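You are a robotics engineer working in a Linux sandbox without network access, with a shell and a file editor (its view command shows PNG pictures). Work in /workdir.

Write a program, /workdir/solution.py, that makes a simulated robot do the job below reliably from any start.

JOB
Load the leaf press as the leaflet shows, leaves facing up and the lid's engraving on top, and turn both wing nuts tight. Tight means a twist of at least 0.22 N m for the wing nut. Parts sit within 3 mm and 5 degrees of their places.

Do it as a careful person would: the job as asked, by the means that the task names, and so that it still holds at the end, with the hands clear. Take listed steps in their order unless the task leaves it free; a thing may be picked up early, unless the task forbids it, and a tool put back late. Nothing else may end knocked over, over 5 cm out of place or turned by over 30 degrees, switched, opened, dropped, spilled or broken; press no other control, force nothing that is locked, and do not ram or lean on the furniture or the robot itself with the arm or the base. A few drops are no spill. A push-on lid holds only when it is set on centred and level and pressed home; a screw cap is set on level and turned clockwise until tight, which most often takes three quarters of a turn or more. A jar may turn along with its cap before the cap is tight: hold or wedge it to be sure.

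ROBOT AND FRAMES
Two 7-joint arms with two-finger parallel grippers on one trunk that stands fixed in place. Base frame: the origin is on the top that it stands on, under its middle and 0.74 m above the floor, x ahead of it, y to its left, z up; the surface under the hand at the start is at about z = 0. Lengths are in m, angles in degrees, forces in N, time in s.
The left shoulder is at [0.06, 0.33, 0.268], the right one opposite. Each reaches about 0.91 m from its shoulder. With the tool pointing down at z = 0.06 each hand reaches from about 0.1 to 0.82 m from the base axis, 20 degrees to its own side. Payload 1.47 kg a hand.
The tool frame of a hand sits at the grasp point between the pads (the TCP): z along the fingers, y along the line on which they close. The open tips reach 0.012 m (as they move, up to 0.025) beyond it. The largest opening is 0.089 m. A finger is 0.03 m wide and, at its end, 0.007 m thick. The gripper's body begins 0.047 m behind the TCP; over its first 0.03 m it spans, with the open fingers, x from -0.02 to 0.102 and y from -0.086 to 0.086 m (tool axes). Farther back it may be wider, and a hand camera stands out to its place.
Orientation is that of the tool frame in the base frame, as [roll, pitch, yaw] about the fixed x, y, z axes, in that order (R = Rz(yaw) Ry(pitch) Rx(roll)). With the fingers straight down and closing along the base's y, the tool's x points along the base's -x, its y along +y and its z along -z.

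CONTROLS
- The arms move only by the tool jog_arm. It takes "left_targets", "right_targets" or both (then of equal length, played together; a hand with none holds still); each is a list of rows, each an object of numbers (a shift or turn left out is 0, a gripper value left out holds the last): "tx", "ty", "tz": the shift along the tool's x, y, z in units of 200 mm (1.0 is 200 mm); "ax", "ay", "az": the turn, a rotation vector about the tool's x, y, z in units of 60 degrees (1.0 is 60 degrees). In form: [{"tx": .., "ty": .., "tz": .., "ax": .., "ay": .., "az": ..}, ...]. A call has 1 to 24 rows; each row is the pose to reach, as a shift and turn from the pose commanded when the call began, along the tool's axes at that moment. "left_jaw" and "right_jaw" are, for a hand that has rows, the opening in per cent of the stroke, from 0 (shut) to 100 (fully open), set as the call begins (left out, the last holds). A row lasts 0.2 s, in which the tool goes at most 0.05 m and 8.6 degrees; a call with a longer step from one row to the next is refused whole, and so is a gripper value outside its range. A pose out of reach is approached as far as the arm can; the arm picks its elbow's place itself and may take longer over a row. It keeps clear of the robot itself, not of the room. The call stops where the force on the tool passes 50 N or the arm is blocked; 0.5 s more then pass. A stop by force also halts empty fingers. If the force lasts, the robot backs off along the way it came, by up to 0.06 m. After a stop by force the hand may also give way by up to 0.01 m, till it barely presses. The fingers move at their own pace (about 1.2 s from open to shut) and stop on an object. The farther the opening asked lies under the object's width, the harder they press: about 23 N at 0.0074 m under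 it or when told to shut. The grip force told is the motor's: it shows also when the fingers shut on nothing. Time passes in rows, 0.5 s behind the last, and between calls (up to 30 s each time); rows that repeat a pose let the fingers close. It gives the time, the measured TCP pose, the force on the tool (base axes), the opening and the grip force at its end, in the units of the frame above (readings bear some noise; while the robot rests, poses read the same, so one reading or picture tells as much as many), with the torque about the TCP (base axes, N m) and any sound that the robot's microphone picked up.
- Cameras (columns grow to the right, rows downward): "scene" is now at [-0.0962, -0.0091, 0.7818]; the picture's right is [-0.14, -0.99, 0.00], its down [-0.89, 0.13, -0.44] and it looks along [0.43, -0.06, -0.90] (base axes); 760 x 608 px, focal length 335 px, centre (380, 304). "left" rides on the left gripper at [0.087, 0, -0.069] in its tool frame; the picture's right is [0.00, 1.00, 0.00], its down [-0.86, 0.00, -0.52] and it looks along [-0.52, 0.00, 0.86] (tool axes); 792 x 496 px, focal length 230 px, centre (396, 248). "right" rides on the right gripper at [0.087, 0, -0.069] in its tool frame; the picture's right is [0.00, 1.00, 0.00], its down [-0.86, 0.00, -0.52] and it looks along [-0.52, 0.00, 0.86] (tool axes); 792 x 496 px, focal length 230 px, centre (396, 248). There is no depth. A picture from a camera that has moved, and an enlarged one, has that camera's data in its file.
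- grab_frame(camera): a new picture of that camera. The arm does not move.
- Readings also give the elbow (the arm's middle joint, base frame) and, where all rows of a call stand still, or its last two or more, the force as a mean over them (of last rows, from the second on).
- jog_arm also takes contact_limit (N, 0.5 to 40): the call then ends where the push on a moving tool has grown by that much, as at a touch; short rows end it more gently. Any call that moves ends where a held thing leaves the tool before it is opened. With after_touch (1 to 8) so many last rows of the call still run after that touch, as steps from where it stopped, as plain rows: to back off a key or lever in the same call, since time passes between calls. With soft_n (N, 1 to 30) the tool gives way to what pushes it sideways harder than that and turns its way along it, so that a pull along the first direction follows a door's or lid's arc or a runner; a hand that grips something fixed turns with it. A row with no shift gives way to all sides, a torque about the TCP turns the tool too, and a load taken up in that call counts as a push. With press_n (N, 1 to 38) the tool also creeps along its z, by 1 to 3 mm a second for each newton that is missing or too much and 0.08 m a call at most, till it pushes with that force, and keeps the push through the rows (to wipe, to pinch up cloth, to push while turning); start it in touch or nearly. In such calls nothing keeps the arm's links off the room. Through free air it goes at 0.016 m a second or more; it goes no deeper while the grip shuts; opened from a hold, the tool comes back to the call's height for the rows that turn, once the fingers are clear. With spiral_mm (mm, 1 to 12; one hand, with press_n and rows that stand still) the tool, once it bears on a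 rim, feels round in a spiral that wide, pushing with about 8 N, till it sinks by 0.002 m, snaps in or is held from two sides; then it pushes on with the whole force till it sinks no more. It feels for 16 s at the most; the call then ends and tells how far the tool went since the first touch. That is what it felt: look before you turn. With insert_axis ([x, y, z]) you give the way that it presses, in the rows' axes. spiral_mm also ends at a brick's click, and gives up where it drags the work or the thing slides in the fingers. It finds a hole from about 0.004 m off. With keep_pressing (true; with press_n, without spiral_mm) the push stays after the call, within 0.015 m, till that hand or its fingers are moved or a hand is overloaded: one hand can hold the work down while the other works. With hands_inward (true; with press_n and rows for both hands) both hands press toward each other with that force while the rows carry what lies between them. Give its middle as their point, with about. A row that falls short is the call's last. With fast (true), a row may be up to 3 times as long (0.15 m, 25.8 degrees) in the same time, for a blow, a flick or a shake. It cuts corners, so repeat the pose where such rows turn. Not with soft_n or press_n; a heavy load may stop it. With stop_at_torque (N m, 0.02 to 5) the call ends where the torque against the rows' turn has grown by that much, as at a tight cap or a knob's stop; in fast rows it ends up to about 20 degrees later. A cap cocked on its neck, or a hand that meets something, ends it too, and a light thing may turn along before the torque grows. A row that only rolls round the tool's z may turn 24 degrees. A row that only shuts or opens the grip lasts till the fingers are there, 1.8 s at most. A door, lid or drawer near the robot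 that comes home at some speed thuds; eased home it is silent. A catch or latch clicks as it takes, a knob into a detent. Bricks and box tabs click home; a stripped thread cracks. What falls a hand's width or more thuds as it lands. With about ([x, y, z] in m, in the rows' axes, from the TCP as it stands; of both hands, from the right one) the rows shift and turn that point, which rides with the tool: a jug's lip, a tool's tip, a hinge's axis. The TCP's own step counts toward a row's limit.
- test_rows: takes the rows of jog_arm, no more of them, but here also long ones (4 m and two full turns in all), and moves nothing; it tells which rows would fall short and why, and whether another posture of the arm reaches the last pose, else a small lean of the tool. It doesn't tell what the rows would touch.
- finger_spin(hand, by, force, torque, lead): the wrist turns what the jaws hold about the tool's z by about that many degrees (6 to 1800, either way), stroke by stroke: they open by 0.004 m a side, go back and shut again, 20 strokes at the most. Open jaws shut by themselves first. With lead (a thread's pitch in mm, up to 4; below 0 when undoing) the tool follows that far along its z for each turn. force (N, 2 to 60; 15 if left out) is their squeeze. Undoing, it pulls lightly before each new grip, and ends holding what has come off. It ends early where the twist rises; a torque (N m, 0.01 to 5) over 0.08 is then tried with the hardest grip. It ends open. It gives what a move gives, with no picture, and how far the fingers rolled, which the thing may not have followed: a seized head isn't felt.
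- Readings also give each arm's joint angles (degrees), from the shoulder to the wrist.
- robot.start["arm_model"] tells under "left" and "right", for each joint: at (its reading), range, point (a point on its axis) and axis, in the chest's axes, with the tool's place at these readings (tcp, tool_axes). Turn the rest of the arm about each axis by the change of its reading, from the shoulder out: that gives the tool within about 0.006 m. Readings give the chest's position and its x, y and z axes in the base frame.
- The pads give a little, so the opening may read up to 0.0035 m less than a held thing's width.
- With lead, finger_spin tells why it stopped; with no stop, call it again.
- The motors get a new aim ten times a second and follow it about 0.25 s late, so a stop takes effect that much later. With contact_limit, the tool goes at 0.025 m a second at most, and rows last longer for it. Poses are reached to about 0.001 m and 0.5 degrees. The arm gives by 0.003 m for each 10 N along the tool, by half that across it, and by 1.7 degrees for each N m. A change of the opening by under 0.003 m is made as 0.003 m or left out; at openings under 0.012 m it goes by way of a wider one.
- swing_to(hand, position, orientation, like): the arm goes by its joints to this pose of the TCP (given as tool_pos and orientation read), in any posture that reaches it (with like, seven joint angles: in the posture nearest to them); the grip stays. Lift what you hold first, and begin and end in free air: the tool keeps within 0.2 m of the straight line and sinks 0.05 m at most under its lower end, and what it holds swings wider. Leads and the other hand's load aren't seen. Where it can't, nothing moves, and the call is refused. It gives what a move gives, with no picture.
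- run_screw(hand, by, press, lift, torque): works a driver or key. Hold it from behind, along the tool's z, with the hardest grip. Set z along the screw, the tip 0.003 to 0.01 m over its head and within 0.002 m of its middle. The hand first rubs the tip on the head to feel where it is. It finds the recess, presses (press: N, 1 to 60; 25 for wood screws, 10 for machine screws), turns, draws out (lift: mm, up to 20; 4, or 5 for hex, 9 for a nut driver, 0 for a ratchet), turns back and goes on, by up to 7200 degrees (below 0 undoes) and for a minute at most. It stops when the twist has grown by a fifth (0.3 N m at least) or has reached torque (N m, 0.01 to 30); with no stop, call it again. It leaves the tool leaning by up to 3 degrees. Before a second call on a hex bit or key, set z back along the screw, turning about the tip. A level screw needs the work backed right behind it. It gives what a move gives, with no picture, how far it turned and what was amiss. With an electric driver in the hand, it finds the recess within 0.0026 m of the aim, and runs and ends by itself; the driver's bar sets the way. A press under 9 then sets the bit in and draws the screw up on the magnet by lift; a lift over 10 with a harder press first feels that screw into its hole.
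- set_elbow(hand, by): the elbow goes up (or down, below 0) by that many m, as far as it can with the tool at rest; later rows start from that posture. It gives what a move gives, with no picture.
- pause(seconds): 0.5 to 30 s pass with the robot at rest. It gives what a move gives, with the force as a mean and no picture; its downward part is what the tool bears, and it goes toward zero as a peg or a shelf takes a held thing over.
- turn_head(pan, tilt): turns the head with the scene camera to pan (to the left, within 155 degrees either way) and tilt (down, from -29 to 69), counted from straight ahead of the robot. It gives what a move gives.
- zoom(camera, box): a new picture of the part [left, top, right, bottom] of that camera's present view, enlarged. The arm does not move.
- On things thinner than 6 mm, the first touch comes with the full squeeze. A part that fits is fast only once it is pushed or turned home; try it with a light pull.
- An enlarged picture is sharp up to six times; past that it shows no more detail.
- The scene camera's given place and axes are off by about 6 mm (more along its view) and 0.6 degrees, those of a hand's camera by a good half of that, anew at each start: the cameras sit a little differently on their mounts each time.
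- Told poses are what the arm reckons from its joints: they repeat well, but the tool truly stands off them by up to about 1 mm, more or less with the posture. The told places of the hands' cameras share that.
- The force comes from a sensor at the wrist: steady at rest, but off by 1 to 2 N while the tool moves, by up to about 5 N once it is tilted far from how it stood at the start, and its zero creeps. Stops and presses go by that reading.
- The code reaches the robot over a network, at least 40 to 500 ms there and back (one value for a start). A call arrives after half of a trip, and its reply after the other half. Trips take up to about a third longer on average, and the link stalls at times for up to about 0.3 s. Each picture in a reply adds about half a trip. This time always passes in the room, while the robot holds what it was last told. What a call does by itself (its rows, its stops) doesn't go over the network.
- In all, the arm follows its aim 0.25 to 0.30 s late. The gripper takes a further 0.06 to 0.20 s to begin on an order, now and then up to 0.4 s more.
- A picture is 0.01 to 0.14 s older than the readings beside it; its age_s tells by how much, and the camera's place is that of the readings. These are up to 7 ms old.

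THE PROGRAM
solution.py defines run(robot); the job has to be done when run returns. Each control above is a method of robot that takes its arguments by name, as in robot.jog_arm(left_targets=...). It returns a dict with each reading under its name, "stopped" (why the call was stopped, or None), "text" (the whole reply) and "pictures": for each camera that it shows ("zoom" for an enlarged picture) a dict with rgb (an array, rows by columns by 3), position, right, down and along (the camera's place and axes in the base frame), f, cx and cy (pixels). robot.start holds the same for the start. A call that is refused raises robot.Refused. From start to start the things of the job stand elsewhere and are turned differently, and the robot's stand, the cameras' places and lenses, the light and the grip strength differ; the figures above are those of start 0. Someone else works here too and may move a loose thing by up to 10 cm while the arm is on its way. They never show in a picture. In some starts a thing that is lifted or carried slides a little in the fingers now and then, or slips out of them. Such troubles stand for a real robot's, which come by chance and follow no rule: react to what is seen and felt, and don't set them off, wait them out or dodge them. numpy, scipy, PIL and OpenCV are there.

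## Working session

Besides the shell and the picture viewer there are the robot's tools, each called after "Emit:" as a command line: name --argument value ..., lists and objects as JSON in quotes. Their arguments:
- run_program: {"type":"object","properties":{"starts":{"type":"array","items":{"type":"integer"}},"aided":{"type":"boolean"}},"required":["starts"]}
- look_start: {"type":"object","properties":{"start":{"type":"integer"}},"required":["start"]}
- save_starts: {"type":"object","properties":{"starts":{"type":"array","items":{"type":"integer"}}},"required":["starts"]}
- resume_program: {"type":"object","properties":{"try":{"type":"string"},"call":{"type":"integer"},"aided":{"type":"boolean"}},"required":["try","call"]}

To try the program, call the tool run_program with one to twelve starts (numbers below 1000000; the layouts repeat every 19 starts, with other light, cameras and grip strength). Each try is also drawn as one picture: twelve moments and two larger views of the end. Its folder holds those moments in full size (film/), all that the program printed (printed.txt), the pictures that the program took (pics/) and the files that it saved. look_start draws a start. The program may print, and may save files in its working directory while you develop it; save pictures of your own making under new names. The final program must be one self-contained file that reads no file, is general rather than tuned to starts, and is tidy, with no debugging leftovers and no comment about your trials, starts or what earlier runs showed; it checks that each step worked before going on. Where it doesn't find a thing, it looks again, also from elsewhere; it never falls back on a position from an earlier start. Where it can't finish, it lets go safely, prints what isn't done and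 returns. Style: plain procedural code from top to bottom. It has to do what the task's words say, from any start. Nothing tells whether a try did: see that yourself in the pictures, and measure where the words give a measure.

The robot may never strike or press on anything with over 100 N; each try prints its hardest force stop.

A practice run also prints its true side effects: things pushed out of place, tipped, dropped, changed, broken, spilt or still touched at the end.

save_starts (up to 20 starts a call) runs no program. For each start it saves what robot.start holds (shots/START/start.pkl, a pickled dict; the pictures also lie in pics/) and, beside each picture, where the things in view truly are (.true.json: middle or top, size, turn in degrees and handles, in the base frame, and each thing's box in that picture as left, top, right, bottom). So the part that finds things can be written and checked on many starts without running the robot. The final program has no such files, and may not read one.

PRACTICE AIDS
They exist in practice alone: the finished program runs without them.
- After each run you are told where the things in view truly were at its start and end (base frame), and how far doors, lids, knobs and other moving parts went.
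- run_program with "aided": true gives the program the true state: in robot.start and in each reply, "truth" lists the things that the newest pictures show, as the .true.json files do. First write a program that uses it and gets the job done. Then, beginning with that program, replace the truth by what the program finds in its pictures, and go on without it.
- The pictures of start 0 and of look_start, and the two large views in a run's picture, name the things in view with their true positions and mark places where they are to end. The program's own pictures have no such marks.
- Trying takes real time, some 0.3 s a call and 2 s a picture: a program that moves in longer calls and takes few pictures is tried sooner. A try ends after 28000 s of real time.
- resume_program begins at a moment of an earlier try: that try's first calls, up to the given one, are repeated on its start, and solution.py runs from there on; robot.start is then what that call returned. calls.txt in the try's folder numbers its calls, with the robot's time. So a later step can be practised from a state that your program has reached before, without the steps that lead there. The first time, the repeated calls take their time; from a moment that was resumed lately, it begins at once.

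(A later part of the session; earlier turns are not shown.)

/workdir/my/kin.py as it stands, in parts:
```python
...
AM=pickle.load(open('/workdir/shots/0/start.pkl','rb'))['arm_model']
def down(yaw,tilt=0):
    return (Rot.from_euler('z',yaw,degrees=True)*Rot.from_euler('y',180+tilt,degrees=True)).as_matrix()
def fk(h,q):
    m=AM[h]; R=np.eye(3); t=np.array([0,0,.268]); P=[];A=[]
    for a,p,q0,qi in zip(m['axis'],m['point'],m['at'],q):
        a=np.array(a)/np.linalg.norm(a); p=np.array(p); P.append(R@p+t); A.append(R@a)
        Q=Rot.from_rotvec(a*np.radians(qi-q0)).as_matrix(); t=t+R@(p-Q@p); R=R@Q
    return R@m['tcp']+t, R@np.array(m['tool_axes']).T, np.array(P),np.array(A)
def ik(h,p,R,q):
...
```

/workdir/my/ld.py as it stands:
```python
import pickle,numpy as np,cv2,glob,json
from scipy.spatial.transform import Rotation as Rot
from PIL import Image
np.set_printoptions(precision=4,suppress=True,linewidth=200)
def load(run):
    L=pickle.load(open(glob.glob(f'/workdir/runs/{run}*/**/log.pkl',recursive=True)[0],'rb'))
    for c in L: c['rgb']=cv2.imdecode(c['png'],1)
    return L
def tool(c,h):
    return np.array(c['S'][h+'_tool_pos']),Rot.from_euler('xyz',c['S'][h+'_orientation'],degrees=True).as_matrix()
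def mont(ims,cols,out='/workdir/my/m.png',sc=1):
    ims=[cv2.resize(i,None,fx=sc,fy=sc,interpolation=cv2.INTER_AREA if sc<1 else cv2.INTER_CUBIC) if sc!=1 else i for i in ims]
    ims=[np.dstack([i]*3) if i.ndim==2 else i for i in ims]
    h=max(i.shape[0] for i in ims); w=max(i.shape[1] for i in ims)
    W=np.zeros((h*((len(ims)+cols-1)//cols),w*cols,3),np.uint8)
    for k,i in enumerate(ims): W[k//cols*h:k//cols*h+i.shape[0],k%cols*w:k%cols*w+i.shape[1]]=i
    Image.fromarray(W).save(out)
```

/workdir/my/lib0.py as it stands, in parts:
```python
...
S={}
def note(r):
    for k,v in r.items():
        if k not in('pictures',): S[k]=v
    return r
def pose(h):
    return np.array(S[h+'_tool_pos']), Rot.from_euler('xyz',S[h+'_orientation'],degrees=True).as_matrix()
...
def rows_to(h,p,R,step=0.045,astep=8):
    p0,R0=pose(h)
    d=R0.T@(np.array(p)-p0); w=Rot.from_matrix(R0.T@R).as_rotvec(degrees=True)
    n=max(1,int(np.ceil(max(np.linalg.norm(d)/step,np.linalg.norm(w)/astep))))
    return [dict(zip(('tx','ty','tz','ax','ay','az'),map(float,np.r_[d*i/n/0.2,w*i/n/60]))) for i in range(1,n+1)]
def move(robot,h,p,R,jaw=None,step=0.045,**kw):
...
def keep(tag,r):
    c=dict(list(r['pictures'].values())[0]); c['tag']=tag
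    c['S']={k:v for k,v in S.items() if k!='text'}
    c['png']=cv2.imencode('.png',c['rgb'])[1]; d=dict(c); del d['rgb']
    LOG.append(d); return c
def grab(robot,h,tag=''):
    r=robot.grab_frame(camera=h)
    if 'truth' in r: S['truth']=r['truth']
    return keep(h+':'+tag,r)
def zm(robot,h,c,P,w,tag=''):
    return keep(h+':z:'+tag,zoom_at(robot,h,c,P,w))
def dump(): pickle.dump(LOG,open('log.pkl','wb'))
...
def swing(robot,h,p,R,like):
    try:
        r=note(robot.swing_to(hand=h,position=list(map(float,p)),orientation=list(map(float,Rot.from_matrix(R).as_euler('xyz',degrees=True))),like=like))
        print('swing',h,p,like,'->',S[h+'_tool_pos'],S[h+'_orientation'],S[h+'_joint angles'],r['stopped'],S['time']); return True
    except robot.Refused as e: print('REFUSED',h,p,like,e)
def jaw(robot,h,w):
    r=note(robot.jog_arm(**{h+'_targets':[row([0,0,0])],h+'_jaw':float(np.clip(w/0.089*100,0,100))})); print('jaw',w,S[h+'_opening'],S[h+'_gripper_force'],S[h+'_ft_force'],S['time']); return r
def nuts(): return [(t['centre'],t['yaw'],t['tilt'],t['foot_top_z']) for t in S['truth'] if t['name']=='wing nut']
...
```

```bash
cd /workdir; cut -c1-200 runs/008_start0/printed.txt | grep -v '^\[(' | head -90; tail -3 runs/008_start0/calls.txt | cut -c1-200
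```

```text
swing right [0.3, -0.5, 0.3] [-35, -30, 0, 130, 0, 80, -120] -> [0.3003, -0.4996, 0.2999] [-179.9, -0.2, 90.1] [-28.5, -36.7, -5.1, 137.2, -3.0, 79.5, -122.2] None 2.6
swing left [0.3, 0.33, 0.3] [0, -30, 0, 130, 0, 80, -90] -> [0.3, 0.3303, 0.2994] [179.9, -0.1, -90.1] [1.1, -48.3, -0.8, 143.8, -0.6, 84.6, -89.5] None 4.6
jaw 0.053 0.0533 0.4 [-0.1, -0.1, 0.3] 15.6
jaw 0.0495 0.0497 2.9 [-0.2, 0.0, 0.7] 16.8
try (0, 0) [ 0.5 -0.2] [ 0.2 -0.6] [179.9, 0.2, 90.2] depth 6.9 [-0.1, -0.2, -0.1] False
seated 0.026654748603351954 0.024 [0.2, 0.0, 1.0] stopped in row 15 (right hand): the force on the tool changed by as much as was asked; the commanded pose now lies on the row's line, as far along as 
jaw 0.068 0.0676 0.0 [-0.1, 0.1, 0.2] 32.8
swing right [0.33, -0.42, 0.18] [0, -10, 0, 130, 0, 60, -90] -> [0.3296, -0.42, 0.1792] [179.9, 0.1, 90.0] [-6.6, -35.7, -11.3, 156.3, -7.7, 58.9, -101.8] None 37.2
jaw 0.052 0.0541 17.5 [-0.1, 0.1, 0.2] 47.2
try (0, -3.0) [ 0.1 -3. ] [ 0.4 -2.9] [-180.0, -0.1, 89.9] depth -0.3 [0.3, 0.0, 1.0] True
try (0, -2.4) [ 0.4 -2.1] [ 0.1 -1.7] [180.0, 0.0, 89.8] depth 0.6 [0.2, 0.5, -0.4] True
try (0, -1.7999999999999998) [ 0.3 -2.1] [ 0.4 -1.7] [-180.0, 0.0, 89.9] depth 6.9 [-0.1, 0.1, -0.2] False
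try (0, -1.2) [ 0.1 -1. ] [-0.2 -1.4] [-179.9, 0.0, 89.8] depth 6.5 [0.2, -0.3, 0.1] False
try (0, -0.6) [ 0.4 -0.8] [ 0.5 -0.5] [180.0, 0.1, 90.3] depth 6.3 [-0.1, 0.1, 0.1] False
try (0, 0.0) [0.2 0.2] [0.2 0.2] [-179.9, 0.1, 89.8] depth 0.2 [-0.2, -0.8, 0.0] True
try (0, 0.6) [0.2 0.7] [0.3 0.6] [-180.0, 0.0, 89.8] depth -0.1 [0.3, -0.1, 0.3] True
try (0, 1.2) [0.  1.6] [0.1 1.6] [180.0, 0.0, 89.9] depth -0.3 [-0.2, -0.4, 0.9] True
try (0, 1.7999999999999998) [0.3 1.8] [0.  1.6] [180.0, 0.0, 89.9] depth -0.3 [0.1, -0.2, 0.7] True
try (0, 2.4) [-0.7  2.6] [-0.3  2.6] [179.8, 0.0, 89.8] depth -0.2 [-0.1, 0.1, 1.0] True
try (0, 3.0) [-0.4  2.7] [-0.5  2.8] [179.8, 0.0, 90.3] depth -0.3 [0.1, 0.2, 0.7] True
try (-3.0, -0.6) [-3.  -0.2] [-2.9 -0.1] [179.8, 0.4, 89.8] depth -0.9 [0.0, 0.2, -0.2] True
try (-2.4, -0.6) [-2.5 -1.1] [-2.6 -1.2] [-179.8, -0.1, 89.7] depth -0.5 [0.0, 0.2, 0.8] True
try (-1.7999999999999998, -0.6) [-1.8 -1.3] [-1.3 -0.9] [179.8, 0.1, 90.0] depth 7.1 [0.6, -0.1, 0.3] False
try (-1.2, -0.6) [-1.3 -0.8] [-1.1 -0.8] [-180.0, 0.3, 90.0] depth 7.3 [-0.1, -0.3, 0.0] False
try (-0.6, -0.6) [-0.8 -0.4] [-0.8 -0.5] [180.0, -0.2, 90.0] depth 6.3 [0.2, 0.0, 0.0] False
try (0.0, -0.6) [ 0.2 -0.7] [ 0.2 -0.6] [180.0, -0.2, 90.0] depth 6.6 [0.0, 0.0, 0.0] False
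try (0.6, -0.6) [ 1.3 -1.9] [ 1.4 -1.5] [-179.6, -0.2, 89.9] depth -0.3 [-0.4, -0.2, 0.7] True
try (1.2, -0.6) [ 1.4 -0.5] [ 1.1 -0.6] [179.9, 0.2, 90.0] depth 0.0 [-0.1, 0.3, 0.7] True
try (1.7999999999999998, -0.6) [ 1.8 -0.4] [ 1.6 -0.4] [179.8, 0.1, 89.9] depth -0.3 [0.0, -0.2, 0.4] True
try (2.4, -0.6) [ 2.7 -0.8] [ 2.7 -0.7] [-179.7, 0.1, 89.9] depth 0.0 [-0.3, 0.0, 0.8] True
try (3.0, -0.6) [ 2.7 -0.6] [ 2.8 -0.5] [-179.7, 0.1, 89.9] depth -0.2 [-0.4, -0.2, 0.7] True
try (0, 0) [ 0.1 -0.4] [-0.1 -0.4] [179.7, -0.3, 89.9] depth 1.5 [-0.3, 0.3, 0.1] True
try (0, -1) [-0.2 -0.4] [-0.4 -0.6] [-179.7, 0.2, 90.2] depth 7.7 [-0.1, 0.4, 0.1] False
seated 0.030154748603351957 0.03 [0.0, 0.3, 0.1] stopped in row 13 (right hand): the force on the tool changed by as much as was asked; the commanded pose now lies on the row's line, as far along as t
jaw 0.068 0.0676 0.0 [-0.2, 0.0, 0.1] 201.9
swing right [0.33, -0.42, 0.18] [0, -10, 0, 130, 0, 60, -90] -> [0.3294, -0.4197, 0.1797] [179.9, 0.0, 89.8] [-6.2, -35.7, -11.6, 156.2, -7.8, 59.1, -101.5] None 204.8
jaw 0.052 0.0541 17.2 [-0.2, 0.3, 1.0] 210.3
try (0, 0) [0.3 0. ] [ 0.3 -0.5] [-180.0, -0.1, -90.1] depth 7.8 [-0.3, 0.0, 0.4] False
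seated 0.03615474860335195 0.034999999999999996 [-0.5, -0.2, 0.9] stopped in row 11 (left hand): the force on the tool changed by as much as was asked; the commanded pose now lies on the row's line, a
jaw 0.068 0.0681 0.1 [-0.3, -0.1, 0.6] 224.8
swing left [0.33, 0.22, 0.18] [0, -10, 0, 130, 0, 60, -90] -> [0.3292, 0.2202, 0.1799] [-179.9, -0.2, -90.0] [24.0, -33.4, -1.9, 155.3, -1.0, 58.0, -67.0] None 228.1
jaw 0.052 0.0541 16.8 [-0.1, 0.1, 0.7] 239.8
try (0, 0) [-0.1 -0.2] [0.3 0. ] [179.7, -0.1, 90.2] depth 6.7 [-0.1, 0.2, 0.0] False
seated 0.04075474860335196 0.039999999999999994 [0.0, -0.2, 0.4] stopped in row 10 (right hand): the force on the tool changed by as much as was asked; the commanded pose now lies on the row's line, a
jaw 0.068 0.0681 0.1 [-0.1, 0.0, 0.0] 253.4
swing right [0.33, -0.42, 0.18] [0, -10, 0, 130, 0, 60, -90] -> [0.3303, -0.4203, 0.18] [179.7, -0.1, 90.2] [-5.4, -35.8, -12.6, 156.2, -8.3, 59.0, -101.6] None 256.2
jaw 0.053 0.0533 0.1 [-0.5, 0.4, 0.9] 265.8
jaw 0.0495 0.0499 2.7 [-0.8, 0.4, 1.6] 266.9
try (0, 0) [-0.3  0.2] [-0.3  0.1] [179.7, -0.2, -90.0] depth 6.7 [0.0, 0.2, 0.6] False
seated 0.04765474860335195 0.04499999999999999 [-1.0, 0.3, 1.3] stopped in row 8 (left hand): the force on the tool changed by as much as was asked; the commanded pose now lies on the row's line, as f
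jaw 0.068 0.0676 0.1 [-0.7, 0.3, 0.4] 281.0
swing left [0.33, 0.22, 0.18] [0, -10, 0, 130, 0, 60, -90] -> [0.3297, 0.2206, 0.1796] [-179.9, -0.2, -90.1] [24.1, -33.4, -2.0, 155.3, -1.1, 57.9, -67.1] None 284.2
jaw 0.052 0.0541 17.3 [-0.4, -0.1, 0.5] 289.1
try (0, 0) [0.7 1.1] [0.2 0.6] [179.8, -0.1, -90.3] depth 0.7 [-0.5, 0.6, -0.6] True
try (0, -1) [-0.3 -2. ] [ 0.  -1.7] [179.9, 0.3, -90.3] depth 1.0 [-0.6, 0.3, -0.4] True
try (-1, 0) [-0.7  0.4] [-0.8  0. ] [179.8, -0.1, -89.9] depth 6.6 [0.2, 0.1, -0.1] False
seated 0.05205474860335195 0.05099999999999999 [0.2, -0.2, -0.5] stopped in row 6 (left hand): the force on the tool changed by as much as was asked; the commanded pose now lies on the row's line, as 
jaw 0.068 0.0684 0.0 [-0.2, 0.0, 0.5] 318.5
swing left [0.33, 0.22, 0.18] [0, -10, 0, 130, 0, 60, -90] -> [0.3303, 0.2204, 0.1798] [-179.8, -0.1, -89.8] [25.1, -33.3, -2.9, 155.2, -1.9, 57.8, -66.1] None 321.8
jaw 0 0.0221 23.0 [0.1, 0.6, 0.7] 328.0
try (0, -3.0) [ 0.  -2.6] [ 0.2 -2.6] [-179.8, 0.2, 89.9] depth 0.3 [0.2, 0.4, 0.7] True
try (0, -2.4) [-0.3 -2.5] [ 0.3 -1.9] [-179.7, 0.2, 89.9] depth 0.3 [0.1, 0.2, 0.7] True
try (0, -1.7999999999999998) [ 0.1 -2.3] [ 0.3 -1.9] [179.7, -0.2, 90.4] depth 0.3 [-0.1, 0.0, 1.1] True
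try (0, -1.2) [-0.4 -1.6] [-0.5 -1.6] [179.9, -0.3, 90.2] depth 0.4 [0.0, 0.2, 0.6] True
try (0, -0.6) [-0.1 -0.7] [-0.3 -0.8] [179.8, -0.4, 89.7] depth 6.4 [-0.5, 2.6, 0.4] False
try (0, 0.0) [-0.5 -0. ] [-0.3  0.2] [179.9, -0.3, 90.1] depth 7.7 [-0.2, 0.1, 0.4] False
try (0, 0.6) [0.1 0.8] [-0.5  0.4] [179.9, 0.2, 90.2] depth 7.3 [-0.1, 0.2, 0.0] False
try (0, 1.2) [0.2 1.1] [0.7 1.1] [179.9, 0.2, 90.1] depth 0.1 [0.1, 0.4, 0.8] True
try (0, 1.7999999999999998) [0.1 2.7] [0.3 2.1] [-179.6, 0.1, 90.1] depth 0.3 [0.1, -0.2, 0.8] True
try (0, 2.4) [-0.5  2. ] [-0.2  2.1] [179.8, -0.4, 90.1] depth 0.4 [-0.1, 0.3, 0.8] True
try (0, 3.0) [0.2 2.9] [0. 3.] [179.9, 0.1, 90.1] depth 0.3 [-0.2, -0.1, 0.8] True
try (-3.0, -0.6) [-2.8  0.2] [-2.8 -0.2] [-179.7, 0.0, 89.6] depth 0.2 [-0.3, 0.0, 0.9] True
try (-2.4, -0.6) [-2.4 -0.7] [-2.4 -0.6] [179.8, 0.1, 90.1] depth 0.2 [0.1, 0.2, 0.8] True
try (-1.7999999999999998, -0.6) [-1.6 -0.8] [-1.2 -0. ] [-179.8, 0.0, 90.1] depth 6.5 [0.7, 0.2, 0.4] False
try (-1.2, -0.6) [-1.  -0.8] [-1.5 -0.7] [-180.0, 0.3, 89.9] depth 6.9 [-0.1, 0.2, 0.3] False
try (-0.6, -0.6) [-0.3 -0.8] [-0.5 -0.4] [-180.0, -0.2, 89.9] depth 1.0 [-0.3, 0.2, 0.5] True
try (0.0, -0.6) [ 0.9 -0.4] [ 0.6 -0.9] [179.9, -0.2, 90.0] depth 0.3 [0.1, 0.3, 0.2] True
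try (0.6, -0.6) [ 0.6 -0.8] [ 0.8 -1. ] [180.0, -0.2, 90.0] depth 0.3 [0.0, 0.4, 0.8] True
try (1.2, -0.6) [ 1.4 -0.9] [ 1.5 -0.8] [-179.6, -0.3, 90.0] depth 0.4 [0.2, 0.1, 0.9] True
try (1.7999999999999998, -0.6) [ 1.7 -0.3] [ 2.2 -0.6] [-180.0, -0.2, 90.0] depth 0.1 [-0.3, 0.1, 0.7] True
try (2.4, -0.6) [ 2.5 -1. ] [ 2.3 -0.6] [-179.5, 0.2, 90.0] depth 0.4 [0.0, 0.1, 0.7] True
try (3.0, -0.6) [ 3.1 -1.1] [ 3.3 -1.2] [179.9, -0.2, 90.0] depth 0.5 [-0.4, 0.0, 0.5] True
try (0, 0) [0.3 0.1] [ 0.1 -0.5] [-179.8, -0.3, 89.9] depth 0.7 [-0.1, 0.2, 0.4] True
try (0, -1) [ 0.  -1.2] [-0.3 -1. ] [-179.8, 0.2, 90.0] depth 0.6 [0.2, 0.4, -0.1] True
try (-1, 0) [-0.9  0.1] [-1.2 -0.3] [-179.8, 0.2, 90.0] depth 7.5 [0.4, 0.2, 0.3] False
0.06210113636363637
jaw 0.034 0.0341 0.1 [-0.7, 0.6, 1.6] 503.1
jaw 0 0.0221 22.7 [0.3, 0.0, 0.1] 514.3
try (0, 0) [0.6 0.7] [0.9 0.8] [-180.0, 0.1, 90.2] depth 0.2 [0.0, 0.3, 0.7] True
try (0, -1) [ 0.6 -0.6] [-0.1 -0.6] [179.9, -0.4, 90.2] depth 1.3 [-0.1, 0.3, 0.2] True
497 541.9 s jog_arm
498 542.7 s jog_arm
499 542.8 s grab_frame
```

View /workdir/runs/008_start0/film.png

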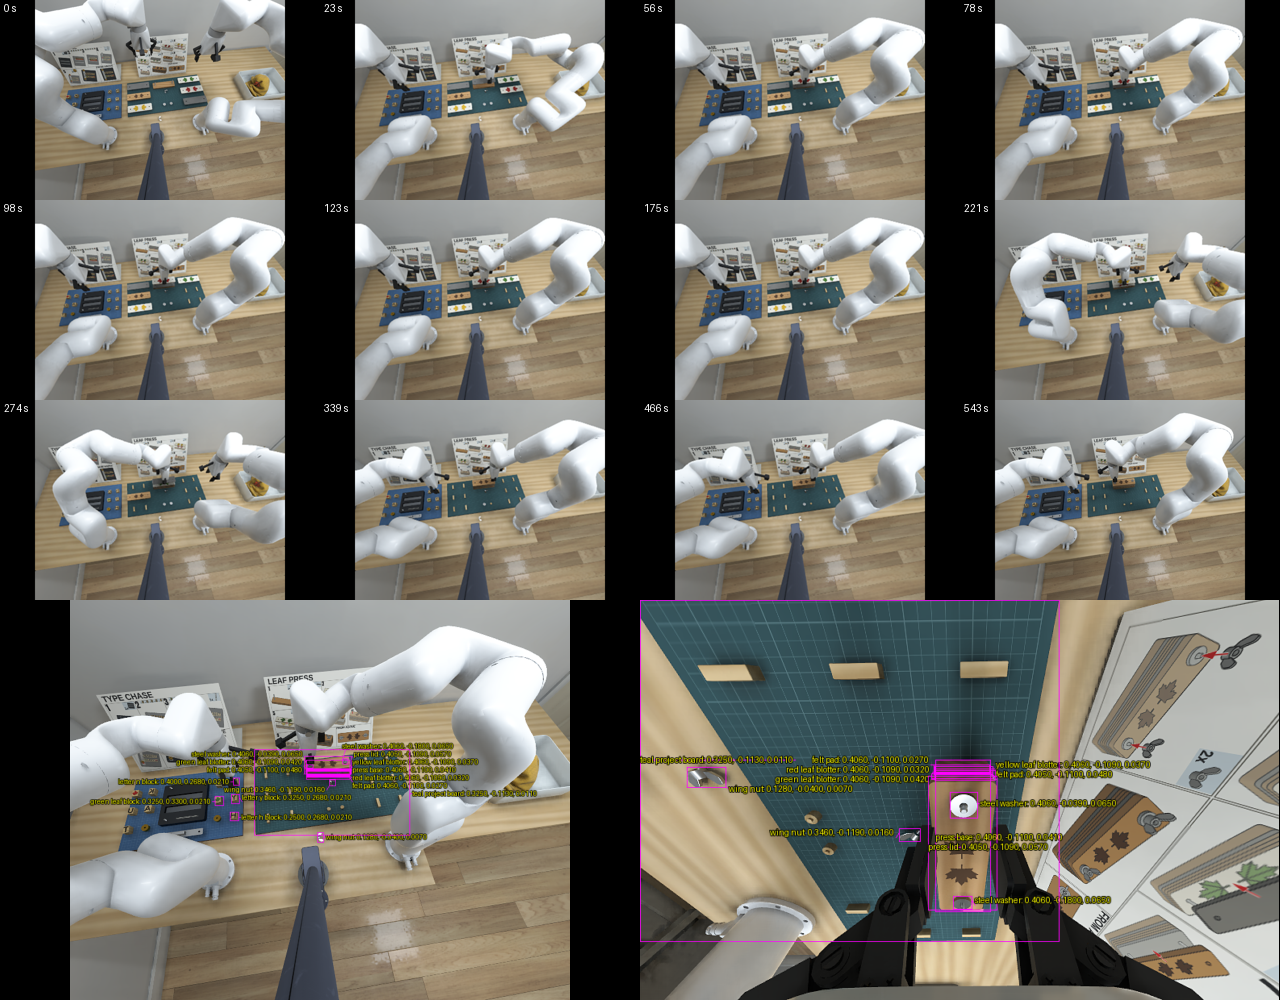

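```bash
cd /workdir/my; cat > k2.py <<'EOF'
from kin import *
for P in ([.33,-.075],[.36,-.12],[.33,-.2],[.36,-.283],[.3,-.176]):
  for h in('left','right'):
    for yaw in (90,120,150,180,210,240,270):
        R=down(yaw,70); p=np.array([*P,.09]); best=[]
        d=np.array(P)-[.06,.33 if h=='left' else -.33]; az=np.degrees(np.arctan2(d[1],d[0]))*(-1 if h=='left' else 1)
        for s in ([az,20,0,110,0,-20,0],[az,20,0,120,80,90,0],[az,20,0,120,-80,90,0],[az,20,0,120,80,90,120],[az,20,0,120,-80,90,-120],[az,20,0,120,80,90,-120],[az,20,0,120,-80,90,120]):
            q=ik(h,p,R,s)
            if q is not None: best.append(q)
        if best:
            lo,hi=np.array(AM[h]['range']).T
            q=max(best,key=lambda q:np.minimum(q-lo,hi-q).min()); J=fk(h,q)[2]
            print(P,h,yaw,q.round(),'margin',np.minimum(q-lo,hi-q).min().round(),'elbow',J[3].round(2),'wrist',J[5].round(2))
print(AM['left']['range'],AM['right']['range'])
EOF
python k2.py
```

```text
[0.33, -0.075] left 90 [ 20.  43.   8. 139. -62. -66.  -5.] margin 29.0 elbow [0.28 0.24 0.45] wrist [0.32 0.18 0.1 ]
[0.33, -0.075] left 120 [ 52.  41.   1. 152.  -7. -83.  -2.] margin 12.0 elbow [0.2  0.15 0.45] wrist [0.2  0.15 0.1 ]
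[0.33, -0.075] left 150 [ 86.  42.  -6. 145.  48. -71.   8.] margin 24.0 elbow [0.08 0.1  0.45] wrist [0.11 0.06 0.1 ]
[0.33, -0.075] left 180 [103.  52. -16. 113. 103. -60. -19.] margin 35.0 elbow [0.02 0.07 0.41] wrist [ 0.07 -0.1   0.11]
[0.33, -0.075] left 210 [ 96.  38. -16. 108. -54.  79. 144.] margin 31.0 elbow [0.05 0.11 0.47] wrist [ 0.13 -0.14  0.23]
[0.33, -0.075] left 240 [ 88.  55. -16.  77. -33. 103. 141.] margin 34.0 elbow [0.09 0.06 0.39] wrist [ 0.18 -0.23  0.23]
[0.33, -0.075] right 90 [ 70.  43. -10.  96. -23. 105. 157.] margin 18.0 elbow [ 0.15 -0.11  0.45] wrist [0.3  0.13 0.24]
[0.33, -0.075] right 120 [ 79.  31.  -8. 117. -42.  90. 155.] margin 20.0 elbow [ 0.11 -0.14  0.49] wrist [0.2  0.09 0.24]
[0.33, -0.075] right 150 [-29. -55. 109. 145. -21.  43. 126.] margin 36.0 elbow [-0.13 -0.16  0.42] wrist [ 0.11 -0.02  0.22]
[0.33, -0.075] right 180 [ 88.  41.  -1. 151.  83. -70.  12.] margin 25.0 elbow [ 0.07 -0.1   0.46] wrist [ 0.07 -0.09  0.1 ]
[0.33, -0.075] right 210 [  3. -99. 131. 163. 170.  23. -41.] margin 5.0 elbow [-0.23 -0.3   0.19] wrist [ 0.09 -0.16  0.12]
[0.33, -0.075] right 240 [  88.  -96. -128.  161. -168.   18.   43.] margin 7.0 elbow [ 0.09 -0.62  0.21] wrist [ 0.25 -0.32  0.12]
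[0.33, -0.075] right 270 [ -3.  41.   2. 147. -88. -69.  -9.] margin 26.0 elbow [ 0.29 -0.34  0.45] wrist [ 0.32 -0.33  0.1 ]
[0.36, -0.12] left 90 [ 20.  46.  12. 129. -62. -60.   1.] margin 35.0 elbow [0.29 0.23 0.43] wrist [0.36 0.14 0.1 ]
[0.36, -0.12] left 120 [ 52.  42.   1. 143.  -7. -75.  -2.] margin 20.0 elbow [0.2  0.14 0.45] wrist [0.23 0.1  0.1 ]
[0.36, -0.12] left 150 [ 86.  44.  -9. 135.  48. -64.   4.] margin 31.0 elbow [0.09 0.09 0.44] wrist [0.14 0.01 0.1 ]
[0.36, -0.12] left 180 [101.  58. -20.  98. 107. -57. -30.] margin 38.0 elbow [0.03 0.06 0.38] wrist [ 0.11 -0.16  0.11]
[0.36, -0.12] left 210 [ 96.  46. -21.  96. -51.  78. 137.] margin 38.0 elbow [0.05 0.08 0.44] wrist [ 0.15 -0.18  0.23]
[0.36, -0.12] left 240 [ 86.  69. -21.  53. -31. 109. 132.] margin 43.0 elbow [0.1  0.04 0.33] wrist [ 0.2  -0.28  0.22]
[0.36, -0.12] right 90 [ 65.  39.  -9. 103. -28. 100. 156.] margin 19.0 elbow [ 0.16 -0.13  0.46] wrist [0.33 0.09 0.24]
[0.36, -0.12] right 120 [ 72.  27.  -6. 125. -48.  86. 156.] margin 19.0 elbow [ 0.12 -0.16  0.5 ] wrist [0.23 0.04 0.24]
[0.36, -0.12] right 150 [ 86.  46.  -9. 129. 113. -66.  -8.] margin 29.0 elbow [ 0.08 -0.08  0.43] wrist [0.14 0.02 0.1 ]
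[0.36, -0.12] right 180 [ 75.  41.   2. 159.  71. -77.  19.] margin 18.0 elbow [ 0.12 -0.11  0.46] wrist [ 0.1  -0.14  0.11]
[0.36, -0.12] right 210 [ 156.   20. -103.  174. -164.   54. -163.] margin 7.0 elbow [ 0.   -0.25  0.55] wrist [ 0.17 -0.2   0.24]
[0.36, -0.12] right 240 [ -3.  43.   3. 166. -54. -84. -25.] margin 11.0 elbow [ 0.3  -0.34  0.45] wrist [ 0.2  -0.32  0.11]
[0.36, -0.12] right 270 [ -15.   43.    5.  140. -100.  -66.   -2.] margin 29.0 elbow [ 0.29 -0.39  0.45] wrist [ 0.36 -0.38  0.1 ]
[0.33, -0.2] left 90 [ 33.  48.  13. 123. -50. -57.   1.] margin 38.0 elbow [0.27 0.18 0.42] wrist [0.33 0.06 0.1 ]
[0.33, -0.2] left 120 [ 67.  44.  -2. 133.   5. -67.   1.] margin 28.0 elbow [0.16 0.11 0.44] wrist [0.2  0.02 0.1 ]
[0.33, -0.2] left 150 [108.  53. -25. 119.  64. -47.  -1.] margin 48.0 elbow [0.   0.07 0.41] wrist [ 0.11 -0.07  0.1 ]
[0.33, -0.2] left 180 [107.  43. -29. 106. -69.  55. 139.] margin 36.0 elbow [0.02 0.1  0.45] wrist [ 0.12 -0.15  0.23]
[0.33, -0.2] left 210 [ 99.  61. -25.  72. -41.  85. 128.] margin 47.0 elbow [0.04 0.05 0.37] wrist [ 0.11 -0.26  0.22]
[0.33, -0.2] right 90 [ 57.  28.  -4. 123. -33.  93. 162.] margin 13.0 elbow [ 0.16 -0.18  0.5 ] wrist [0.31 0.01 0.24]
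[0.33, -0.2] right 120 [-42. -50. 110. 146. -13.  58. 129.] margin 35.0 elbow [-0.08 -0.14  0.44] wrist [ 0.17 -0.04  0.22]
[0.33, -0.2] right 150 [ 78.  41.   2. 149. 106. -68.  10.] margin 27.0 elbow [ 0.11 -0.1   0.45] wrist [ 0.1  -0.08  0.1 ]
[0.33, -0.2] right 180 [ 68.  48.   5. 173.  66. -89.  38.] margin 6.0 elbow [ 0.15 -0.09  0.43] wrist [ 0.08 -0.25  0.12]
[0.33, -0.2] right 210 [-125.   72.   56.  178.  152.   22.   92.] margin 3.0 elbow [-0.07 -0.59  0.33] wrist [ 0.17 -0.38  0.18]
[0.33, -0.2] right 240 [-17.  44. -10. 168. -79. -82. -31.] margin 13.0 elbow [ 0.29 -0.41  0.44] wrist [ 0.17 -0.4   0.11]
[0.33, -0.2] right 270 [ -28.   42.    2.  141. -116.  -67.   -2.] margin 28.0 elbow [ 0.27 -0.44  0.45] wrist [ 0.33 -0.46  0.1 ]
[0.36, -0.283] left 90 [ 33.  57.  19. 103. -54. -44.   7.] margin 51.0 elbow [0.28 0.17 0.38] wrist [ 0.37 -0.03  0.1 ]
[0.36, -0.283] left 120 [ 69.  51.  -3. 114.   7. -55.   0.] margin 40.0 elbow [0.16 0.09 0.41] wrist [ 0.23 -0.06  0.1 ]
[0.36, -0.283] left 150 [102.  64. -26.  91.  79. -39. -21.] margin 54.0 elbow [0.02 0.05 0.36] wrist [ 0.12 -0.18  0.11]
[0.36, -0.283] left 180 [105.  58. -35.  84. -55.  52. 125.] margin 50.0 elbow [0.02 0.06 0.39] wrist [ 0.14 -0.22  0.22]
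[0.36, -0.283] right 90 [-80. -40. 122. 136. -20.  71. 140.] margin 35.0 elbow [ 0.07 -0.12  0.48] wrist [ 0.31 -0.07  0.23]
[0.36, -0.283] right 120 [ 63.  44.  -5. 136. 120. -67.  -3.] margin 28.0 elbow [ 0.17 -0.12  0.44] wrist [ 0.23 -0.06  0.1 ]
[0.36, -0.283] right 150 [ 147.   99.  -82.  162. -109.  -29. -149.] margin 19.0 elbow [-0.15 -0.13  0.22] wrist [ 0.2  -0.14  0.24]
[0.36, -0.283] right 180 [ -8. -90. 155. 172. 172.  13. -18.] margin 3.0 elbow [-0.23 -0.27  0.22] wrist [ 0.1  -0.26  0.11]
[0.36, -0.283] right 210 [-38.  50.   3. 176. -58. -91. -42.] margin 4.0 elbow [ 0.27 -0.49  0.41] wrist [ 0.12 -0.36  0.12]
[0.36, -0.283] right 240 [ -42.   41.   -4.  153. -100.  -69.  -14.] margin 26.0 elbow [ 0.23 -0.49  0.46] wrist [ 0.22 -0.5   0.11]
[0.36, -0.283] right 270 [  71.  -54. -108.  149.   10.   53. -125.] margin 32.0 elbow [ 0.03 -0.58  0.43] wrist [ 0.3  -0.5   0.22]
[0.3, -0.176] left 90 [ 36.  45.  10. 132. -46. -62.  -2.] margin 33.0 elbow [0.25 0.18 0.44] wrist [0.3  0.08 0.1 ]
[0.3, -0.176] left 120 [ 70.  43.  -2. 139.   8. -72.   2.] margin 23.0 elbow [0.14 0.11 0.45] wrist [0.17 0.05 0.1 ]
[0.3, -0.176] left 150 [107.  49. -19. 124.  66. -54.  -1.] margin 41.0 elbow [0.   0.08 0.42] wrist [ 0.08 -0.05  0.1 ]
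[0.3, -0.176] left 180 [108.  38. -25. 112. -72.  60. 142.] margin 33.0 elbow [0.01 0.12 0.47] wrist [ 0.09 -0.13  0.23]
[0.3, -0.176] left 210 [102.  55. -22.  81. -43.  86. 133.] margin 42.0 elbow [0.03 0.06 0.4 ] wrist [ 0.09 -0.23  0.22]
[0.3, -0.176] right 90 [ 62.  28.  -4. 122. -29.  95. 164.] margin 11.0 elbow [ 0.15 -0.17  0.5 ] wrist [0.28 0.03 0.24]
[0.3, -0.176] right 120 [-40. -45. 114. 143. -15.  65. 134.] margin 38.0 elbow [-0.08 -0.15  0.46] wrist [ 0.15 -0.02  0.22]
[0.3, -0.176] right 150 [ 87.  42.   0. 144. 115. -68.   6.] margin 27.0 elbow [ 0.07 -0.1   0.45] wrist [ 0.07 -0.05  0.1 ]
[0.3, -0.176] right 180 [ 75.  46.  13. 170.  79. -84.  35.] margin 11.0 elbow [ 0.11 -0.09  0.44] wrist [ 0.05 -0.22  0.12]
[0.3, -0.176] right 210 [-137.   81.   22.  178.  153.   15.   52.] margin 3.0 elbow [-0.15 -0.55  0.26] wrist [ 0.12 -0.35  0.13]
[0.3, -0.176] right 240 [-12.  48.  -8. 174. -72. -87. -40.] margin 7.0 elbow [ 0.31 -0.39  0.42] wrist [ 0.13 -0.37  0.12]
[0.3, -0.176] right 270 [ -21.   41.   -3.  149. -110.  -68.  -11.] margin 27.0 elbow [ 0.28 -0.42  0.45] wrist [ 0.29 -0.43  0.1 ]
[[-175.0, 175.0], [-116.0, 118.0], [-175.0, 175.0], [-3.0, 181.0], [-175.0, 175.0], [-95.0, 178.0], [-175.0, 175.0]] [[-175.0, 175.0], [-116.0, 118.0], [-175.0, 175.0], [-3.0, 181.0], [-175.0, 175.0], [-95.0, 178.0], [-175.0, 175.0]]
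```

```bash
cd /workdir; cat >> my/lib0.py <<'EOF'
def qmove(robot,h,p,R,step=.045,**kw):
    rows=rows_to(h,p,R,step)
    return note(robot.jog_arm(**{h+'_targets':rows[:24]},**kw))
def align(robot,h,p,R,tol=.0004):
    for i in range(6):
        q,Q=pose(h); e=np.array(p)-q; a=Rot.from_matrix(R@Q.T).as_rotvec(degrees=True)
        if np.linalg.norm(e[:2])<tol and abs(a[2])<.2 and abs(e[2])<.002: return
        qmove(robot,h,p,R)
def vert(robot,h,z,step=.045,**kw):
    p,R=pose(h); return qmove(robot,h,[p[0],p[1],z],R,step=step,**kw)
def truth(robot,h,names):
    r=robot.grab_frame(camera=h); c=keep(h,r); S['truth']=r['truth']
    print([(t['name'],t['centre'],t['yaw'],t['tilt']) for t in r['truth'] if any(n in t['name'] for n in names)]); return c
def state(h,tag=''): print(tag,S['time'],S[h+'_tool_pos'],S[h+'_orientation'],'F',S[h+'_ft_force'],'T',S[h+'_wrist_torque'],S[h+'_opening'],S[h+'_gripper_force'],S[h+'_joint angles'][6],S['stopped'],[l for l in S['text'].split('\n') if 'sound' in l or 'hear' in l])
EOF
cat my/lib0.py > solution.py; cat >> solution.py <<'EOF'
def run(robot):
    note(robot.start); note(robot.pause(seconds=.5)); h='left'
    swing(robot,'right',[.3,-.5,.3],down(-90),[-35,-30,0,130,0,80,-120])
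    swing(robot,h,[.2,-.04,.2],down(97),[70,-10,0,130,0,60,-15])
    R=down(97); p=[.1292,-.0494]
    qmove(robot,h,[*p,.11],R,left_jaw=52); qmove(robot,h,[*p,.06],R); vert(robot,h,.028); vert(robot,h,.02,step=.001,contact_limit=2)
    vert(robot,h,pose(h)[0][2]+.0015); jaw(robot,h,0); vert(robot,h,.16)
    move(robot,h,[.35,-.05,.2],down(120)); R=down(120,70); d=np.array([.5,-.866])
    p=np.array([.4055,-.109])-.010*d
    move(robot,h,[*p,.15],R); move(robot,h,[*p,.098],R); vert(robot,h,.08,step=.001,contact_limit=2); state(h)
    cs=grab(robot,'scene'); truth(robot,h,['nut'])
    jaw(robot,h,.05); vert(robot,h,.15); truth(robot,h,['nut'])
    n=max(nuts(),key=lambda n:n[0][2]); yaw=(n[1]-30)%180+30
    R=down(yaw); move(robot,h,[*n[0][:2],.15],R,jaw=25); align(robot,h,[*n[0][:2],.115],R)
    c=truth(robot,h,['nut']); zm(robot,h,c,n[0],132)
    vert(robot,h,.063+.0104+.0252); jaw(robot,h,0); state(h)
    vert(robot,h,.125); c=truth(robot,h,['nut']); zm(robot,h,c,pose(h)[0]+[0,0,-.026],132); state(h)
    dump()
EOF
```

```text
(no output)
```

Emit:
resume_program --try "008_start0" --call 499 --aided true

```text
start 0: the program ran to its end; ended at 580 s after 29 calls; force stops 0; side effects: press nut1 is still touched; picture: runs/009_start0/film.png
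truly, at the start (base frame, m): press base middle [0.406, -0.109, 0.041], turned 90.0 degrees; felt pad middle [0.421, 0.1, 0.024], turned -89.0 degrees; red leaf blotter middle [0.327, -0.325, 0.024], turned -89.0 degrees; yellow leaf blotter middle [0.225, 0.098, 0.024], turned -89.0 degrees; green leaf blotter middle [0.425, -0.324, 0.024], turned -89.0 degrees; felt pad middle [0.229, -0.326, 0.024], turned -89.0 degrees; press lid middle [0.323, 0.099, 0.027], turned -89.0 degrees; steel washer middle [0.23, -0.088, 0.02], turned -89.0 degrees; steel washer middle [0.231, -0.14, 0.02], turned -89.0 degrees; wing nut middle [0.345, -0.117, 0.016], turned -36.0 degrees; wing nut middle [0.128, -0.04, 0.007], turned 7.0 degrees; leaf press leaflet middle [0.618, -0.121, 0.133], turned -91.0 degrees; teal project board middle [0.325, -0.113, 0.011], turned -89.0 degrees; letter n block middle [0.4, 0.268, 0.021], turned -84.0 degrees; letter y block middle [0.325, 0.268, 0.021], turned -84.0 degrees; letter o block middle [0.4, 0.33, 0.021], turned -95.0 degrees
truly, at the end (base frame, m): press base middle [0.406, -0.11, 0.041], turned 90.0 degrees; felt pad middle [0.405, -0.11, 0.048], turned -90.0 degrees; red leaf blotter middle [0.406, -0.109, 0.032], turned -90.0 degrees; yellow leaf blotter middle [0.406, -0.109, 0.037], turned -90.0 degrees; green leaf blotter middle [0.406, -0.109, 0.042], turned -90.0 degrees; felt pad middle [0.406, -0.11, 0.027], turned -90.0 degrees; press lid middle [0.405, -0.109, 0.057], turned -90.0 degrees; steel washer middle [0.406, -0.039, 0.065], turned -89.0 degrees; steel washer middle [0.406, -0.18, 0.065], turned -89.0 degrees; wing nut middle [0.346, -0.119, 0.016], turned -36.0 degrees; wing nut middle [0.405, -0.108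, 0.099], turned 31.0 degrees; teal project board middle [0.325, -0.113, 0.011], turned -89.0 degrees; leaf press leaflet middle [0.618, -0.121, 0.133], turned -91.0 degrees; letter n block middle [0.4, 0.268, 0.021], turned -84.0 degrees; letter y block middle [0.325, 0.268, 0.021], turned -84.0 degrees; letter h block middle [0.25, 0.268, 0.021], turned -95.0 degrees
swing right [0.3, -0.5, 0.3] [-35, -30, 0, 130, 0, 80, -120] -> [0.2999, -0.5001, 0.2999] [-180.0, -0.2, 89.9] [-28.8, -36.7, -4.9, 137.3, -2.9, 79.5, -122.2] None 546.4
swing left [0.2, -0.04, 0.2] [70, -10, 0, 130, 0, 60, -15] -> [0.1987, -0.0401, 0.1999] [-180.0, 0.2, -83.0] [72.2, -12.2, -2.6, 134.7, -0.7, 57.7, -13.0] None 548.3
jaw 0 0.0356 22.4 [0.1, -0.1, 0.3] 555.6
move left [ 0.35 -0.05  0.2 ] -> [0.3485, -0.0507, 0.2009] [180.0, -0.1, -60.2] [57.7, 3.0, -5.0, 118.1, 0.4, 58.8, -7.6] [-0.2, -0.1, 0.6] 0.0356 None []
move left [ 0.4005 -0.1003  0.15  ] -> [0.4002, -0.1004, 0.1502] [179.7, -69.9, -59.9] [5.3, 37.5, 43.0, 147.1, -8.3, -60.7, -25.3] [-0.8, 0.4, 0.9] 0.0356 None []
move left [ 0.4005 -0.1003  0.098 ] -> [0.402, -0.0998, 0.0976] [-179.7, -70.0, -59.9] [8.6, 49.6, 38.8, 143.0, -10.3, -66.8, -31.1] [-0.1, 0.1, 1.1] 0.0356 None []
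 567.1 [0.4009, -0.1001, 0.0891] [-179.9, -69.9, -59.8] F [0.0, 0.0, 1.7] T [0.11, 0.09, -0.02] 0.0356 22.6 -31.6 stopped in row 12 (left hand): the force on the tool changed by as much as was asked; the commanded pose now lies on the row's line, as far along as the tool got []
[('wing nut', [0.346, -0.119, 0.016], -36.0, 90), ('wing nut', [0.408, -0.112, 0.074], 30.0, 20)]
jaw 0.05 0.0497 0.1 [-0.5, 0.3, 1.5] 569.5
[('wing nut', [0.346, -0.119, 0.016], -36.0, 90), ('wing nut', [0.405, -0.108, 0.072], 31.0, 0)]
move left [ 0.405 -0.108  0.15 ] -> [0.4053, -0.1088, 0.1504] [-179.9, 0.2, -149.0] [-3.4, 45.6, 72.0, 99.6, -46.3, 70.4, -68.1] [-0.3, 0.1, 0.2] 0.0224 None []
[('wing nut', [0.346, -0.119, 0.016], -36.0, 90), ('wing nut', [0.405, -0.108, 0.072], 31.0, 0)]
jaw 0 0.0031 20.1 [-0.5, 0.2, 0.1] 578.8
 578.8 [0.4053, -0.1083, 0.0982] [179.7, -0.2, -149.0] F [-0.5, 0.2, 0.1] T [-0.04, -0.09, 0.0] 0.0031 20.1 -66.5 None []
[('wing nut', [0.346, -0.119, 0.016], -36.0, 90), ('wing nut', [0.405, -0.108, 0.1], 31.0, 0)]
 579.7 [0.4049, -0.1079, 0.1254] [179.9, -0.2, -149.0] F [0.2, 0.1, 0.0] T [-0.01, 0.02, 0.0] 0.0031 21.0 -67.1 None []
```

```bash
cd /workdir/my; python -c "
from ld import *
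L=load('009'); print([c['tag'] for c in L]); mont([L[i]['rgb'] for i in (0,1,3,4,5,6)],2)"
```

```text
['scene:', 'left', 'left', 'left', 'left:z:', 'left', 'left:z:']
```

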